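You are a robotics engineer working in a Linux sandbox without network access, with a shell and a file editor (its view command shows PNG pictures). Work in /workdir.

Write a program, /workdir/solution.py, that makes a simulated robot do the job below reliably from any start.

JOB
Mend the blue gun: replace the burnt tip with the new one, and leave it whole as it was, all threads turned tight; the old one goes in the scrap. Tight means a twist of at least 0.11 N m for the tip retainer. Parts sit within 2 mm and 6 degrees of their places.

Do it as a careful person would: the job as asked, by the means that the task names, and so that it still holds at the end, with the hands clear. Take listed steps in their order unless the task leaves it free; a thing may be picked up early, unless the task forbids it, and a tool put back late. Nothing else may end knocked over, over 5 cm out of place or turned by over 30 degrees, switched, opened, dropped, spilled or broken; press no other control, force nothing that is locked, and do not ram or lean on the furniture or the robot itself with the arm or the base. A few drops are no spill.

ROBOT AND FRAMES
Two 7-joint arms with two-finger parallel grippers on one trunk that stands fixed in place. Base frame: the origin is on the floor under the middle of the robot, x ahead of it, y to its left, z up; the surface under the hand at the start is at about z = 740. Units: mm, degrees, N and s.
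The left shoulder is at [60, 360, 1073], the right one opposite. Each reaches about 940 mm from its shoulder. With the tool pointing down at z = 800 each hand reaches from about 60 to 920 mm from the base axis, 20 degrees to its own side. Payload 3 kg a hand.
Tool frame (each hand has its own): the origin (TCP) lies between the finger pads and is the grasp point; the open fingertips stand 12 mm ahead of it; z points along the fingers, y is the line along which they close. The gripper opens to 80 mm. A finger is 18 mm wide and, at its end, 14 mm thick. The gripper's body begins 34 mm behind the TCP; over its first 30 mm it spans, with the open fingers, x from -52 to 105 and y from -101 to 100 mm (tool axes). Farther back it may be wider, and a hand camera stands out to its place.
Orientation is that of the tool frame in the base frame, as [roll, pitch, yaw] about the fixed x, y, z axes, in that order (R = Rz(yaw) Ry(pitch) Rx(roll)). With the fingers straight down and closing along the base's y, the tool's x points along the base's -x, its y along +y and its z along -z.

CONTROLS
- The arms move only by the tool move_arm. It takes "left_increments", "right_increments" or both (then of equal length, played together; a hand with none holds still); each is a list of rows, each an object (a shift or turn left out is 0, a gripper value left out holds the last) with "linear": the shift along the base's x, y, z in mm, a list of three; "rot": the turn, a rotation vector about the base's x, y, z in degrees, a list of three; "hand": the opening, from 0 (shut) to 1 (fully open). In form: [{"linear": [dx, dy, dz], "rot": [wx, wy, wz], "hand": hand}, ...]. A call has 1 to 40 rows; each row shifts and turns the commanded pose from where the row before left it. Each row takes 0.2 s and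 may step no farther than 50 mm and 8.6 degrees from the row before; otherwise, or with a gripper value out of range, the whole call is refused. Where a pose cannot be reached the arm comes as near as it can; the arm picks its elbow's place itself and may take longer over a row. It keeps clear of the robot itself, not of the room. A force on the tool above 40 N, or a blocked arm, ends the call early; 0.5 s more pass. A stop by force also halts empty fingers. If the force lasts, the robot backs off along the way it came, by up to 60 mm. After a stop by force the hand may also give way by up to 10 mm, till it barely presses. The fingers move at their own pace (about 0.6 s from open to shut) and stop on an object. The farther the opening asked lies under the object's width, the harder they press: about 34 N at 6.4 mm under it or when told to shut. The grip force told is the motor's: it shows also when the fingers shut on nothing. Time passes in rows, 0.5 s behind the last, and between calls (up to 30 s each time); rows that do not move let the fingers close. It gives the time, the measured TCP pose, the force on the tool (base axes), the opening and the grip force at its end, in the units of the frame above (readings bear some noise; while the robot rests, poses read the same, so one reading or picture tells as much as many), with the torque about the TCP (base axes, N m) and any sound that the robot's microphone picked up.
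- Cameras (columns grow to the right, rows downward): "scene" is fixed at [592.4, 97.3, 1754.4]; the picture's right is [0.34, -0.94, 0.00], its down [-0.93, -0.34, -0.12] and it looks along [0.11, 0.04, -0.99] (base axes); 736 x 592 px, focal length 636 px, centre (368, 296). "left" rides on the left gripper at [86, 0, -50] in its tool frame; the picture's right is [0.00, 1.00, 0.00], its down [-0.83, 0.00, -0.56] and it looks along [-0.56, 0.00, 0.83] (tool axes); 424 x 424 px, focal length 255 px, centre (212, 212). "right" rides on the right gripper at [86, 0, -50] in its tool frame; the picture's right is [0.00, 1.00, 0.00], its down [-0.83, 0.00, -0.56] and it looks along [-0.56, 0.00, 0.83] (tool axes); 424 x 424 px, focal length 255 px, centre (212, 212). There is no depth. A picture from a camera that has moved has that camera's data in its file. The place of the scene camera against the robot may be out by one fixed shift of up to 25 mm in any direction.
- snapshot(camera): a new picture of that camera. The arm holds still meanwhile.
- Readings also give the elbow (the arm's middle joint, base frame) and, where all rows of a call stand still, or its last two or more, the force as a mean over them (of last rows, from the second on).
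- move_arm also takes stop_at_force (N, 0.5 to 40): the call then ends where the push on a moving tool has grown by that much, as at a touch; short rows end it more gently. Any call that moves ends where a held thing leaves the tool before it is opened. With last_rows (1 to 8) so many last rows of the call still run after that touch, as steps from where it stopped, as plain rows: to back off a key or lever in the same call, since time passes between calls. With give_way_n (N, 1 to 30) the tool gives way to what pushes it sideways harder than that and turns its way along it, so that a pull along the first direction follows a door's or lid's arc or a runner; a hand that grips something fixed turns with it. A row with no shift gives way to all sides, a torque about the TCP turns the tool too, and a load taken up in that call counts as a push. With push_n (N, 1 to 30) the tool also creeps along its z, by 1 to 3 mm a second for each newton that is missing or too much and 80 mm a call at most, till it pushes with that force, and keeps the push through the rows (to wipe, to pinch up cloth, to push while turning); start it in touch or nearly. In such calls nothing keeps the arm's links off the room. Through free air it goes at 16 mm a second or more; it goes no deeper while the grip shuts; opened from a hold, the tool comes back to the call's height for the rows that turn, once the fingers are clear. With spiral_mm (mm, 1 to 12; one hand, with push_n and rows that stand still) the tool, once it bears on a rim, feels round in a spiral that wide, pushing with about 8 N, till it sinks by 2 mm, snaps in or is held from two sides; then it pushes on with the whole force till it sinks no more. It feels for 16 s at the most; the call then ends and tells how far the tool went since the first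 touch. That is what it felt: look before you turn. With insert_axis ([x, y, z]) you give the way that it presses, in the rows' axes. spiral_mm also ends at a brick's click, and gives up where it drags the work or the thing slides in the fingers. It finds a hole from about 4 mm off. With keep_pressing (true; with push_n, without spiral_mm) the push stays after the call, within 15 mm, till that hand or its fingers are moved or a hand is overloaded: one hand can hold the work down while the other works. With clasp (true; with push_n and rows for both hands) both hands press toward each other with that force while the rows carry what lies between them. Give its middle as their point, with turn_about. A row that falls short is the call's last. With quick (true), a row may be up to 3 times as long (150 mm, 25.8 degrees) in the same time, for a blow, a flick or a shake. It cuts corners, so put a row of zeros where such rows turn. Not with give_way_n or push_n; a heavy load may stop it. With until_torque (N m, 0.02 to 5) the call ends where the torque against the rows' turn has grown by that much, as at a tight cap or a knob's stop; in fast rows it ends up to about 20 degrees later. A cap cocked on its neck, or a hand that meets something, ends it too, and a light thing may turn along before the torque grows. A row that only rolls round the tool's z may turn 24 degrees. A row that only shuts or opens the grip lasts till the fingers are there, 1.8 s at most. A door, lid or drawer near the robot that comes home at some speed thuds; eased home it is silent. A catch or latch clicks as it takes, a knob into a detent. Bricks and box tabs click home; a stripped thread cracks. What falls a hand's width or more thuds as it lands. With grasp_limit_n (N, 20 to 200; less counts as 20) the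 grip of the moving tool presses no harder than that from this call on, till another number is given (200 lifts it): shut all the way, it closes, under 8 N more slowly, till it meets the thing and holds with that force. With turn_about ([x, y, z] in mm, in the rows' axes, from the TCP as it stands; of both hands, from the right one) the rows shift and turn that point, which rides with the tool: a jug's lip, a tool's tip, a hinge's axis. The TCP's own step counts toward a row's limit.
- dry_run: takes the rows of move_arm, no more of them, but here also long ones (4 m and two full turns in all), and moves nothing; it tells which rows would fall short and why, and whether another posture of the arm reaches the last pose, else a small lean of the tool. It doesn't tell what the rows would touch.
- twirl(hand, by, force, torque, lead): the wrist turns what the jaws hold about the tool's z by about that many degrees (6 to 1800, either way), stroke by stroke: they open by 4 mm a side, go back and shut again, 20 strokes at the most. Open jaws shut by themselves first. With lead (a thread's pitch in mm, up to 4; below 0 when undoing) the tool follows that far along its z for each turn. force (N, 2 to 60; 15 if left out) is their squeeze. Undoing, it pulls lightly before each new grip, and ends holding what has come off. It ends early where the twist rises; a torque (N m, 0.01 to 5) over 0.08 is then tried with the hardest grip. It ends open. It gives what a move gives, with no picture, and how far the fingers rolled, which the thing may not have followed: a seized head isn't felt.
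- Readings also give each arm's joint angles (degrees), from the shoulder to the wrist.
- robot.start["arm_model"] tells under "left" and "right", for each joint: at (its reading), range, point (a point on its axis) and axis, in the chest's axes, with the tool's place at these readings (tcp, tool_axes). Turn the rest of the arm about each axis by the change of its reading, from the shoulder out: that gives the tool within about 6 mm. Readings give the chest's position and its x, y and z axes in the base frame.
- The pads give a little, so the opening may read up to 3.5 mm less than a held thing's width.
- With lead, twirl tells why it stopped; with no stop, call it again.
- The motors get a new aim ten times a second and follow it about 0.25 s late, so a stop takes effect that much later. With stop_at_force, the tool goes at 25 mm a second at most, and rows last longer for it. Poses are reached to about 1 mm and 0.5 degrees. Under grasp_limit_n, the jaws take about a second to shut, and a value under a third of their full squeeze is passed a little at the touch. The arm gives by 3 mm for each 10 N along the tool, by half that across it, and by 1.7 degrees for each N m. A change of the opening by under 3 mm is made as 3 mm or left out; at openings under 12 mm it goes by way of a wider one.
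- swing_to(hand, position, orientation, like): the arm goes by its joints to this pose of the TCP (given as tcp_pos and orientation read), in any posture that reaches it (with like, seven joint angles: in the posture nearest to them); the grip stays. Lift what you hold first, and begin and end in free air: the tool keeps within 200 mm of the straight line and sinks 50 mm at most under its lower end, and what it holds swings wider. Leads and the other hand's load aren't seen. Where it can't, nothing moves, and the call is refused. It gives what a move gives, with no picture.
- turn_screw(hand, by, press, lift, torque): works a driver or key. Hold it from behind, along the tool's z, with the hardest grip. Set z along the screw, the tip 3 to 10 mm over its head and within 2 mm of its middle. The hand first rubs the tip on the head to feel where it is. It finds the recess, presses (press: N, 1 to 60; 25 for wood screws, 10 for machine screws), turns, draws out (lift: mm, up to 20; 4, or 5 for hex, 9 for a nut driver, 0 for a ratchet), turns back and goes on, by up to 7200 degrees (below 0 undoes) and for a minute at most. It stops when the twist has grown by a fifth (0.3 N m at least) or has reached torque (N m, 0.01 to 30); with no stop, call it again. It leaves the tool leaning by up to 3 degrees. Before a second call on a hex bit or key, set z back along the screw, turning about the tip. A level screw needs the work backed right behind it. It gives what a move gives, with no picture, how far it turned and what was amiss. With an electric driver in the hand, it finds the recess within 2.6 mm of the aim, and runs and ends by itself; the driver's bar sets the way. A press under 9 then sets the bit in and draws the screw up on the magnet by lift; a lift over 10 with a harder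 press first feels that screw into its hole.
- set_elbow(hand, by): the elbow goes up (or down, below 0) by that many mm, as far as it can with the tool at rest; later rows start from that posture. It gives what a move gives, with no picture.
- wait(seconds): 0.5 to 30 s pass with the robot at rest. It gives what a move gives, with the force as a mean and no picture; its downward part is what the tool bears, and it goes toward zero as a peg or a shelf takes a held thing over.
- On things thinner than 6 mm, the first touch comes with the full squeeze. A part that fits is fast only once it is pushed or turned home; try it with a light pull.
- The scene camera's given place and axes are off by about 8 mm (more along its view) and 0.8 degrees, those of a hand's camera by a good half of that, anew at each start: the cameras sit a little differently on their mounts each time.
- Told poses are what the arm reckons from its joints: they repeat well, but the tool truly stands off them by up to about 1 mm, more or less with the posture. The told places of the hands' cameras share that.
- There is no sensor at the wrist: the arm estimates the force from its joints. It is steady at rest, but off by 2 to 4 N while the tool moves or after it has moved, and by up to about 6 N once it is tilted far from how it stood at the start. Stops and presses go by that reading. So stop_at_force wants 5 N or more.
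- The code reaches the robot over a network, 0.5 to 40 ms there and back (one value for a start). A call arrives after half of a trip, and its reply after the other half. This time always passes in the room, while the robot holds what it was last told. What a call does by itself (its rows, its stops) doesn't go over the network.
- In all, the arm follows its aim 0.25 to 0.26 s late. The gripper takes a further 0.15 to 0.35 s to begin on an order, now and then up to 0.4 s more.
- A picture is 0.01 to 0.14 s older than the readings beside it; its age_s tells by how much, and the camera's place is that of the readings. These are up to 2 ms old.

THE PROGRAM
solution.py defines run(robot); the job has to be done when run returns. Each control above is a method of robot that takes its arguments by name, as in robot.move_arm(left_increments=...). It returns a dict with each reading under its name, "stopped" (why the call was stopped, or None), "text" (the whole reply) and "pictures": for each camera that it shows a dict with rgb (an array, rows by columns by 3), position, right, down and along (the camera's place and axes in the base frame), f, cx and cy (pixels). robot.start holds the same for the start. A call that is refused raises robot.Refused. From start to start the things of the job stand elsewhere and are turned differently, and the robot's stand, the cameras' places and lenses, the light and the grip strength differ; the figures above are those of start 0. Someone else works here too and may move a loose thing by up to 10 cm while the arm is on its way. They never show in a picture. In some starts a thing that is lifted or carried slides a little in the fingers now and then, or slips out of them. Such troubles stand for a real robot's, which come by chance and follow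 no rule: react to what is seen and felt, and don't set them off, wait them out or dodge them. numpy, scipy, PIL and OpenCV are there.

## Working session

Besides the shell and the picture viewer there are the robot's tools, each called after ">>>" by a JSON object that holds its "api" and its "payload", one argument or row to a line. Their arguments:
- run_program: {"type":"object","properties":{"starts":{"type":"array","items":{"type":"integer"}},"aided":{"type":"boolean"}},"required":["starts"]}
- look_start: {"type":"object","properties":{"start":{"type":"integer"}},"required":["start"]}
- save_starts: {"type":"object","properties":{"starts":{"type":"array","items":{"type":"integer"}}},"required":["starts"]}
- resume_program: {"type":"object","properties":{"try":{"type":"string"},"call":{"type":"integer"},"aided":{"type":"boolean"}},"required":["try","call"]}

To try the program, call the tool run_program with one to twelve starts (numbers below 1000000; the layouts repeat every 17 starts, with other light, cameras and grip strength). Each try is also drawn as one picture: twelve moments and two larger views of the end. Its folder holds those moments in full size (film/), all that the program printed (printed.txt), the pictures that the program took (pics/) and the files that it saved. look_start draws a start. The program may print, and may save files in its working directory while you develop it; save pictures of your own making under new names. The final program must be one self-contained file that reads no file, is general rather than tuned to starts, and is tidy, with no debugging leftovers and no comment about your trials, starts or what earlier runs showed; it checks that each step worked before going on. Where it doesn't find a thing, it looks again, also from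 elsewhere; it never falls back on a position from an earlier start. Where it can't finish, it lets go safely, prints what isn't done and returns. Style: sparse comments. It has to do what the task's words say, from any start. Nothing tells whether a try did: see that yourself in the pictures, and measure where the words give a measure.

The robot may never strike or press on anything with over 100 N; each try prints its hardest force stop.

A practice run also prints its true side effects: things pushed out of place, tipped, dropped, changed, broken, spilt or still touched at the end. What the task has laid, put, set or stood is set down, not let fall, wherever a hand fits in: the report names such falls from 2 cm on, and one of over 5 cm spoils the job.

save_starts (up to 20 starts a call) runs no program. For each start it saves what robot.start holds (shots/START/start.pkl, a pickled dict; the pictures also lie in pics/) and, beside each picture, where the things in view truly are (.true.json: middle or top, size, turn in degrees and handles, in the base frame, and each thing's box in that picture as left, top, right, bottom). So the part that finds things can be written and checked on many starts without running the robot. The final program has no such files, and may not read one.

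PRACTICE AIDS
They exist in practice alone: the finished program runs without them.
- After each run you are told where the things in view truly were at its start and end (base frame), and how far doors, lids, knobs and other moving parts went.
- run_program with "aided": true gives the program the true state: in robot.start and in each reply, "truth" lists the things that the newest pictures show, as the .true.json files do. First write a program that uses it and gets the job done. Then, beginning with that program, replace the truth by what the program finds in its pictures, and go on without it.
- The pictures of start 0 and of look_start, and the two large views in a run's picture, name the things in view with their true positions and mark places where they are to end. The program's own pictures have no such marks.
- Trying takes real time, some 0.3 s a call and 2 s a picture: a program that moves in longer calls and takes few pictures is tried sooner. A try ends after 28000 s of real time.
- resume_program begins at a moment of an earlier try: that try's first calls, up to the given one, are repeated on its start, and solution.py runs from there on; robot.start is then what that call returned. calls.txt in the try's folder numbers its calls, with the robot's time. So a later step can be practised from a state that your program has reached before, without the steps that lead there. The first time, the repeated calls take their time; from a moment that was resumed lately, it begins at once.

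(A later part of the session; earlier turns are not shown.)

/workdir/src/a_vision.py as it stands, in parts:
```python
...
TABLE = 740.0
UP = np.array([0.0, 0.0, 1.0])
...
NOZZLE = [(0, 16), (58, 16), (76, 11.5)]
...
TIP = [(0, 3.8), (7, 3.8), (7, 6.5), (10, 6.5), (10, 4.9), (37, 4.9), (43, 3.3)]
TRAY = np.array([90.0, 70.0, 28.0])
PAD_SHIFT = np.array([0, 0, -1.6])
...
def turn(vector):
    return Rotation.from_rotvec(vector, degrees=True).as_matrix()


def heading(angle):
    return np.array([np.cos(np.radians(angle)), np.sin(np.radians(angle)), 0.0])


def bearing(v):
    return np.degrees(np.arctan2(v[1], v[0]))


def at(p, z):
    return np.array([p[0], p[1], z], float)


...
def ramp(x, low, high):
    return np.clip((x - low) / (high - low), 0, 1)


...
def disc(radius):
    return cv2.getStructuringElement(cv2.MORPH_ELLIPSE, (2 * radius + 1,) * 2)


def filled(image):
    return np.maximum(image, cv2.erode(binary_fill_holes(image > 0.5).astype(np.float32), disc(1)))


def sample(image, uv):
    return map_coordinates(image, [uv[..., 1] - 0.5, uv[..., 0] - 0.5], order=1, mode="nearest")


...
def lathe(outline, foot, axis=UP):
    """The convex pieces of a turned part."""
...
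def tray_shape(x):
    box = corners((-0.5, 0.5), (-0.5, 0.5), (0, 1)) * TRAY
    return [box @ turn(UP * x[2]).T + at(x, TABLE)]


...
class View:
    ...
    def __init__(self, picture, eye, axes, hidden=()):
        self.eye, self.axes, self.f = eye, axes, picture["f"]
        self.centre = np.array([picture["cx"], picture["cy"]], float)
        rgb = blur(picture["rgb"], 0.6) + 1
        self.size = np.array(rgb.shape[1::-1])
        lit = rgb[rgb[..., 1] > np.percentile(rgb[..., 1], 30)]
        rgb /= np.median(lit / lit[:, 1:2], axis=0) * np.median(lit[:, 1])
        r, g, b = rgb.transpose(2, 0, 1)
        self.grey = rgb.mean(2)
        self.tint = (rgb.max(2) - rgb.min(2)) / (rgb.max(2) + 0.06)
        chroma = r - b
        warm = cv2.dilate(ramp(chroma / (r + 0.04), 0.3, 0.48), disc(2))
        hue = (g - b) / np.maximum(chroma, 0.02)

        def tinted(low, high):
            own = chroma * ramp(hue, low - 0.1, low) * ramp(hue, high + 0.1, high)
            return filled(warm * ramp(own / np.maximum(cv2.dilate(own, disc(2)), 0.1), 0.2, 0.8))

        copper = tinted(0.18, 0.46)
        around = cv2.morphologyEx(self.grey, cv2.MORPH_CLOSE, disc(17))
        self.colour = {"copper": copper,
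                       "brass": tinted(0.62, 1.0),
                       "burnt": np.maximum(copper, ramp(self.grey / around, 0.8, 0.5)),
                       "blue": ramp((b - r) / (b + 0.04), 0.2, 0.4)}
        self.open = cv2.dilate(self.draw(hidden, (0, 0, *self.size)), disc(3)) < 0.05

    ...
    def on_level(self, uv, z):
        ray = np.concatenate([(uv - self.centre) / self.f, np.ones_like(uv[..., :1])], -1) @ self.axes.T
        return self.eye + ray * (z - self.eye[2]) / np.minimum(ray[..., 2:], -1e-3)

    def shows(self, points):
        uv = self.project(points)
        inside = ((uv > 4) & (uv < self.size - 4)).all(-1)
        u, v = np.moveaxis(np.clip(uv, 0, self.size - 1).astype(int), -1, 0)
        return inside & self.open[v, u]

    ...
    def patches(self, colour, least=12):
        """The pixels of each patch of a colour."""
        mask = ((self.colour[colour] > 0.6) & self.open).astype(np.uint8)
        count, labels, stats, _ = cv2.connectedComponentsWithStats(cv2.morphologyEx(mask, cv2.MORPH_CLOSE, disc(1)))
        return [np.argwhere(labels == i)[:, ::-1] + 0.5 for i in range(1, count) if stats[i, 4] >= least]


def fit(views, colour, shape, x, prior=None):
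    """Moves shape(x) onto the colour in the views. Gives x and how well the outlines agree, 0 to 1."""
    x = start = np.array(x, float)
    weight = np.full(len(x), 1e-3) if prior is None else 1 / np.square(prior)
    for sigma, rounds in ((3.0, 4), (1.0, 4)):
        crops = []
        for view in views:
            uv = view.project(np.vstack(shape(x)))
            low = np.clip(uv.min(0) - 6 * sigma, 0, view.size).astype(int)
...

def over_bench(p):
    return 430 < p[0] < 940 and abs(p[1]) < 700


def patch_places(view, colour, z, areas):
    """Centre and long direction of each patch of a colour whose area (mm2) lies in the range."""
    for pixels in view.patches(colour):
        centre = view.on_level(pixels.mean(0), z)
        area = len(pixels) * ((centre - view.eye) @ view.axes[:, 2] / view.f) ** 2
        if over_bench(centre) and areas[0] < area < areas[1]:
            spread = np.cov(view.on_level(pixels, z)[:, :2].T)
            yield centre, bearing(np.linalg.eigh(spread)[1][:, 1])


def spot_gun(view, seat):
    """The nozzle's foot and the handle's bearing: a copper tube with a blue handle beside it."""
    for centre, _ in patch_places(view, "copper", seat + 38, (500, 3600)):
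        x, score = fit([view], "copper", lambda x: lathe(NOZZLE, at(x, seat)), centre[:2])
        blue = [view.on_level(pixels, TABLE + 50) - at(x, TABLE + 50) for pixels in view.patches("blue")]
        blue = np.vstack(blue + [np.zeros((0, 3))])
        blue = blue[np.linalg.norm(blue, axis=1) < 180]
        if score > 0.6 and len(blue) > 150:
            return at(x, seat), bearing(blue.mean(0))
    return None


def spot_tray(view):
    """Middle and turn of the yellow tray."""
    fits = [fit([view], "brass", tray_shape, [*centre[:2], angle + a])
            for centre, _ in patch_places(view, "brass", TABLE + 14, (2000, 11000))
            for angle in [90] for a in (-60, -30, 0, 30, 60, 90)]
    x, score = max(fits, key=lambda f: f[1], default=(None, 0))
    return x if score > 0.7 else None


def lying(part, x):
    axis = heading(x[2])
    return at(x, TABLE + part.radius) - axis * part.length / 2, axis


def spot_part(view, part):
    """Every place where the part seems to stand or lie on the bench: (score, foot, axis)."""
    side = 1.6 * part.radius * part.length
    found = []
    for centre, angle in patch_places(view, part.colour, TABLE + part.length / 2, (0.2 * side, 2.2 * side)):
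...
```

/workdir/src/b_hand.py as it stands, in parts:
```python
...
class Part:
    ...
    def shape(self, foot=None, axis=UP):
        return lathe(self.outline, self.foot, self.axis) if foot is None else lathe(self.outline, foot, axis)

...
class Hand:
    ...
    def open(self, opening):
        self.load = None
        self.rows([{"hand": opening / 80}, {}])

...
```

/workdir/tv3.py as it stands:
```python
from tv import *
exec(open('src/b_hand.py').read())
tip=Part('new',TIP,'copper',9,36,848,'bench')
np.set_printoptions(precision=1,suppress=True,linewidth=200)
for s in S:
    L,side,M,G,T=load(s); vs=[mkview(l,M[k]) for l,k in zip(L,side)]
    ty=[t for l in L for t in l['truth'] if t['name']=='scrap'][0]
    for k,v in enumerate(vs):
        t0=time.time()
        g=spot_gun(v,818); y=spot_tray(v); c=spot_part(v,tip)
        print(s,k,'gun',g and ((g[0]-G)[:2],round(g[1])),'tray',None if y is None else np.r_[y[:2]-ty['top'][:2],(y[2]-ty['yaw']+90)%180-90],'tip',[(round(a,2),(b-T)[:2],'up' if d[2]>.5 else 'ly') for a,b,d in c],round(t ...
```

```bash
cd /workdir && python3 - <<'E'
s=open('src/a_vision.py').read()
old=s[s.index("        warm = cv2.dilate"):s.index("        around = cv2.morphologyEx")]
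new='''        strength = chroma / (r + 0.04)
        hue = (g - b) / np.maximum(chroma, 0.02)

        def tinted(low, high, least):
            own = chroma * ramp(hue, low - 0.08, low) * ramp(hue, high + 0.08, high)
            sure = cv2.dilate(ramp(strength, least, least + 0.12) * (own > 0.5 * chroma), disc(2))
            return filled(sure * ramp(own / np.maximum(cv2.dilate(own, disc(2)), 0.1), 0.2, 0.8))

        copper = tinted(0.2, 0.42, 0.3)
'''
s=s.replace(old,new).replace("tinted(0.62, 1.0)","tinted(0.62, 1.0, 0.42)")
s=s.replace("TRAY = np.array([90.0, 70.0, 28.0])","HANDLE = [(64, 16), (200, 16)]\nTRAY = np.array([94.0, 74.0, 28.0])")
old=s[s.index("def fit(views"):s.index("def over_bench")]
s=s[:s.index("def patch_places")]+'''def patch_places(view, colour, z, areas):
    """Pixels, centre and long direction of each patch of a colour whose area (mm2) lies in the range."""
    for pixels in view.patches(colour):
        centre = view.on_level(pixels.mean(0), z)
        area = len(pixels) * ((centre - view.eye) @ view.axes[:, 2] / view.f) ** 2
        if over_bench(centre) and areas[0] < area < areas[1]:
            spread = np.cov(view.on_level(pixels, z)[:, :2].T)
            yield pixels, centre, bearing(np.linalg.eigh(spread)[1][:, 1])


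def spot_gun(view, seat):
    """The nozzle's foot and the handle's bearing: a copper tube with a blue handle beside it."""
    for _, centre, _ in patch_places(view, "copper", seat + 38, (500, 3600)):
        foot, score = fit([view], "copper", lambda x: lathe(NOZZLE, at(x, seat)), centre[:2])
        root = at(foot, TABLE + 29)
        blue = np.vstack([view.on_level(pixels, root[2]) - root for pixels in view.patches("blue")] + [UP * 999])
        blue = blue[np.linalg.norm(blue, axis=1) < 210]
        if score > 0.6 and len(blue) > 150:
            way, score = fit([view], "blue", lambda x: lathe(HANDLE, root, heading(x[0])), [bearing(blue.mean(0))])
            if score > 0.4:
                return at(foot, seat), way[0]
    return None


def spot_tray(view):
    """How well the yellow tray is seen, and its middle and turn."""
    best = (0.0, None)
    for pixels, centre, _ in patch_places(view, "brass", TABLE + 14, (1500, 11000)):
        yellow = view.colour["brass"] > 0.6
        near = np.argwhere(yellow)[:, ::-1] + 0.5
        near = near[np.linalg.norm(view.on_level(near, centre[2]) - centre, axis=1) < 62]
        whole = np.zeros(yellow.shape, np.float32)
        cv2.fillConvexPoly(whole, cv2.convexHull(np.vstack([pixels, near]).astype(np.int32)), 1)
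        view.colour["tray"] = whole
        for angle in range(0, 180, 30):
            x, score = fit([view], "tray", tray_shape, [*centre[:2], angle])
            score *= view.shows(tray_shape(x)[0]).mean() ** 0.25
            best = max(best, (score, x), key=lambda option: option[0])
    return best


def lying(part, x):
    axis = heading(x[2])
    return at(x, TABLE + part.radius) - axis * part.length / 2, axis


def spot_part(view, part):
    """Every place where the part seems to stand or lie on the bench: (score, foot, axis)."""
    side = 1.6 * part.radius * part.length
    inner = cv2.erode(view.open.astype(np.uint8), disc(3), borderValue=0)
    found = []
    for pixels, centre, angle in patch_places(view, part.colour, TABLE + part.length / 2, (0.2 * side, 2.2 * side)):
        if not sample(inner, pixels).all():
            continue
        x, score = fit([view], part.colour, lambda x: part.shape(at(x, TABLE)), centre[:2])
        options = [(score + 0.03, at(x, TABLE), UP)]
        centre = view.on_level(pixels.mean(0), TABLE + part.radius)
        for way in (angle, angle + 180):
            x, score = fit([view], part.colour, lambda x: part.shape(*lying(part, x)), [*centre[:2], way])
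            options.append((score, *lying(part, x)))
        found.append(max(options, key=lambda option: option[0]))
    return [option for option in found if option[0] > 0.55]
'''
open('src/a_vision.py','w').write(s)
t=open('tv3.py').read().replace("y=spot_tray(v);","ysc,y=spot_tray(v);").replace("'tray',","'tray',round(ysc,2),")
open('tv3.py','w').write(t)
E
python3 tv3.py 2>&1 | sed 's/array//g; s/np.float64//g'
```

```text
102 0 gun (([2.8, 0.9]), 91) tray 0.79 [ 21.5  -8.5 -22.5] tip [(0.84, ([3.4, 0.4]), 'up')] 0.1
102 1 gun (([ 0. , -3.2]), 91) tray 0.94 [ 0.9 -3.1  0.1] tip [(0.81, ([ 2.4, -1.1]), 'up')] 0.1
102 2 gun (([2.2, 0.2]), 91) tray 0.89 [2.6 0.8 0. ] tip [(0.87, ([2.3, 0.5]), 'up')] 0.1
102 3 gun (([ 1.1, -1. ]), 89) tray 0.93 [3.7 0.1 0.4] tip [(0.89, ([ 1.9, -0.8]), 'up')] 0.1
102 4 gun (([3.5, 0.3]), 91) tray 0.73 [ -5.6  -1.5 -32.6] tip [(0.89, ([2.6, 0.8]), 'up')] 0.1
102 5 gun None tray 0.0 None tip [(0.91, ([3.4, 0.7]), 'up')] 0.0
103 0 gun (([-0.3,  1.5]), 91) tray 0.87 [ 2.3 -1.8 -1.7] tip [] 0.1
103 1 gun (([ 0.5, -2.1]), 91) tray 0.95 [-1.  -2.3 -0.9] tip [(0.87, ([ 0. , -0.2]), 'up')] 0.1
103 2 gun (([-0.1, -0.4]), 91) tray 0.93 [-0.4  0.6  2.4] tip [] 0.1
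103 3 gun (([-0.2, -0.5]), 90) tray 0.94 [ 1.1  0.8 -0. ] tip [(0.82, ([ 1.2, -1.3]), 'up')] 0.1
103 4 gun None tray 0.95 [-3.9 -1.3 -1.4] tip [(0.91, ([-0.8,  0.6]), 'up')] 0.1
103 5 gun None tray 0.86 [-6.1 -3.2 -0.9] tip [(0.91, ([-5.7,  0.4]), 'ly')] 0.1
104 0 gun (([-0.3, -1.4]), 90) tray 0.66 [ -0.1 -31.   69.2] tip [(0.89, ([-0.3, -1.6]), 'up')] 0.1
104 1 gun (([-1.6, -2.4]), 90) tray 0.93 [ 0.3  1.1 -0.6] tip [(0.73, ([ 0.2, -1.1]), 'up')] 0.1
104 2 gun (([-0.2, -0.1]), 90) tray 0.92 [-0.6  1.1 -1. ] tip [] 0.1
104 3 gun None tray 0.89 [-2.  -0.  -0.9] tip [] 0.2
104 4 gun (([-2.3, -0.3]), 90) tray 0.94 [-2.   1.  -1.9] tip [(0.9, ([0.5, 0.4]), 'up')] 0.1
104 5 gun None tray 0.79 [-4.1  0.7 -1.3] tip [(0.91, ([ 0.2, -0. ]), 'up')] 0.1
105 0 gun (([0.9, 1.1]), 91) tray 0.68 [  4.3 -25.4  68.8] tip [(0.84, ([0.5, 0.4]), 'up')] 0.1
105 1 gun (([-1.6,  0.2]), 90) tray 0.93 [ 1.   2.4 -0.3] tip [] 0.1
105 2 gun (([-0.3, -0.1]), 90) tray 0.92 [0.  1.1 1.1] tip [(0.69, ([-0.3, -1.7]), 'up')] 0.1
105 3 gun None tray 0.79 [-1.7  0.8 -2.5] tip [(0.87, ([-1.5,  1.1]), 'up')] 0.2
105 4 gun (([-0.8,  0.8]), 90) tray 0.59 [  7.1 -16.4 -21.9] tip [(0.9, ([0. , 0.3]), 'up')] 0.1
105 5 gun None tray 0.0 None tip [(0.91, ([-0. ,  0.1]), 'up')] 0.0
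106 0 gun (([ 1.5, -0.2]), 91) tray 0.56 [  4.4 -34.1  61.8] tip [(0.88, ([ 2.5, -1.5]), 'up')] 0.1
106 1 gun (([ 0.3, -2.7]), 91) tray 0.94 [-0.1 -2.3 -1.6] tip [(0.79, ([ 1.1, -1.6]), 'up')] 0.1
106 2 gun (([ 0.2, -0.1]), 90) tray 0.91 [ 0.  -0.3  1.2] tip [(0.82, ([1.6, 0.1]), 'up')] 0.1
106 3 gun (([-0.2, -0.2]), 89) tray 0.83 [4.6 0.9 0.6] tip [(0.87, ([ 0.4, -1.6]), 'up')] 0.1
106 4 gun (([ 0.7, -0.3]), 89) tray 0.91 [-0.9 -0.3  0.3] tip [(0.9, ([ 1. , -0.3]), 'up')] 0.1
107 0 gun (([0.8, 0. ]), 91) tray 0.78 [10.4 14.4 31.1] tip [(0.86, ([ 1.1, -0.5]), 'up')] 0.1
107 1 gun (([1.5, 0.5]), 91) tray 0.92 [ 2.2  2.3 -1.1] tip [] 0.1
107 2 gun (([0.9, 0.6]), 90) tray 0.57 [ 26.7 -25.2  59. ] tip [(0.73, ([ 0.2, -1.6]), 'up')] 0.1
107 3 gun (([0.6, 0.8]), 90) tray 0.9 [ 0.9  0.2 -0.9] tip [(0.82, ([0.1, 1.2]), 'up')] 0.2
107 4 gun (([1.7, 0.7]), 91) tray 0.84 [5.8 7.3 9.5] tip [(0.9, ([1.2, 0.3]), 'up')] 0.1
109 0 gun (([1.5, 1. ]), 91) tray 0.92 [ 3.5  1.9 -0.1] tip [(0.85, ([2.5, 0.9]), 'up')] 0.1
109 1 gun (([-1.3, -1.7]), 90) tray 0.95 [ 0.2  1.  -1.5] tip [(0.83, ([0.5, 0.6]), 'up')] 0.1
109 2 gun (([ 0.7, -0.2]), 90) tray 0.92 [ 2.7  2.4 -1.2] tip [(0.68, ([1.5, 2.6]), 'up')] 0.1
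109 3 gun (([ 0.5, -0.5]), 90) tray 0.92 [ 3.5 -1.9  4.2] tip [(0.87, ([ 1.1, -1.6]), 'up')] 0.1
109 4 gun None tray 0.85 [-0.2  3.4  0. ] tip [(0.89, ([0.3, 0.4]), 'up')] 0.1
110 0 gun (([-1.3,  2.3]), 91) tray 0.93 [-1.8  2.2  0.2] tip [(0.86, ([-2.5,  5.1]), 'ly')] 0.1
110 1 gun (([-0.1, -0.5]), 91) tray 0.9 [-1.4 -0.1  0.6] tip [(0.79, ([0.1, 0.7]), 'up')] 0.1
110 2 gun (([-1.3,  0.5]), 90) tray 0.79 [4.6 3.8 2. ] tip [(0.88, ([-4.7,  6.2]), 'ly')] 0.1
110 3 gun (([-0.5,  1.2]), 89) tray 0.87 [-2.4  0.9 -0.5] tip [] 0.1
110 4 gun None tray 0.89 [ 1.4 -2.9 -1.6] tip [(0.85, ([-0.2,  0.1]), 'up')] 0.1
110 5 gun None tray 0.66 [  4.7 -11.4 -22.1] tip [(0.9, ([-5.2, -0.4]), 'ly')] 0.1
112 0 gun (([-1.9,  0.5]), 90) tray 0.41 [18.9 26.6 51.5] tip [] 0.1
112 1 gun (([-0.3, -2.4]), 91) tray 0.95 [ 2.6 -0.4 -1.6] tip [(0.71, ([ 0.7, -0.2]), 'up')] 0.1
112 2 gun (([-1. ,  0.3]), 90) tray 0.93 [-0.1 -2.7  0.9] tip [] 0.1
112 3 gun (([-0.5,  0.5]), 89) tray 0.94 [-0.4  1.6 -0.4] tip [(0.83, ([-0.3, -2.3]), 'up')] 0.1
112 4 gun None tray 0.82 [ 5.8 -4.5 -9.7] tip [(0.8, ([0. , 0.2]), 'up')] 0.1
112 5 gun None tray 0.61 [  8.6 -20.5 -66.9] tip [(0.92, ([-4.1,  0.3]), 'ly')] 0.1
114 0 gun (([-2.2,  0.2]), 90) tray 0.84 [ 4.9 -1.9 -4.8] tip [(0.77, ([-0.1, -1.4]), 'up')] 0.1
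114 1 gun (([-0.5, -3.4]), 91) tray 0.95 [-0.5 -2.3 -2.2] tip [(0.72, ([-0.1, -2.4]), 'up')] 0.1
114 2 gun (([-0.2,  0.1]), 90) tray 0.93 [-0.8  1.  -0.5] tip [] 0.1
114 3 gun None tray 0.59 [ 3.1 10.4  0.5] tip [(0.91, ([0.5, 0.6]), 'up')] 0.1
114 4 gun (([-0.9, -1.3]), 90) tray 0.93 [-0.2 -1.4  2.7] tip [(0.88, ([-0.3, -0.6]), 'up')] 0.1
114 5 gun None tray 0.0 None tip [(0.9, ([-0.3, -0.3]), 'up')] 0.0
115 0 gun (([1.4, 2. ]), 91) tray 0.66 [-1.6 -6.9 12.9] tip [] 0.1
115 1 gun (([ 0. , -0.9]), 91) tray 0.93 [-0.   0.   1.2] tip [(0.71, ([ 0.5, -0.2]), 'up')] 0.1
115 2 gun (([ 0.1, -0.2]), 90) tray 0.93 [ 1.   2.3 -0.2] tip [] 0.1
115 3 gun (([-0.2, -0.1]), 90) tray 0.9 [ 2.8  1.7 -1.4] tip [(0.87, ([ 3.4, -4.9]), 'up')] 0.1
115 4 gun None tray 0.89 [ 0.2 -2.8  0.6] tip [(0.81, ([-0.1,  0.6]), 'up')] 0.1
115 5 gun None tray 0.78 [12.4 -6.7 89.9] tip [(0.87, ([-5.7,  0.3]), 'ly')] 0.1
117 0 gun (([-0.4,  1.1]), 90) tray 0.67 [11.9 19.  52.2] tip [] 0.1
117 1 gun (([ 3.2, -1.5]), 90) tray 0.94 [ 6.8 -0.7 -1.2] tip [(0.78, ([-0.2, -1.8]), 'ly')] 0.1
117 2 gun (([-0.3,  0.2]), 90) tray 0.87 [ 3.7 -2.4 -0.3] tip [] 0.1
117 3 gun (([ 0.1, -0.3]), 90) tray 0.9 [ 0.8  1.8 -0.2] tip [(0.88, ([ 1.9, -3. ]), 'up')] 0.1
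117 4 gun None tray 0.82 [ 7.4 -4.5 -9.5] tip [(0.82, ([ 1.6, -0.3]), 'up')] 0.1
117 5 gun None tray 0.58 [ 11.4 -21.7 -63.9] tip [(0.91, ([ 1.5, -0.2]), 'up')] 0.1
```

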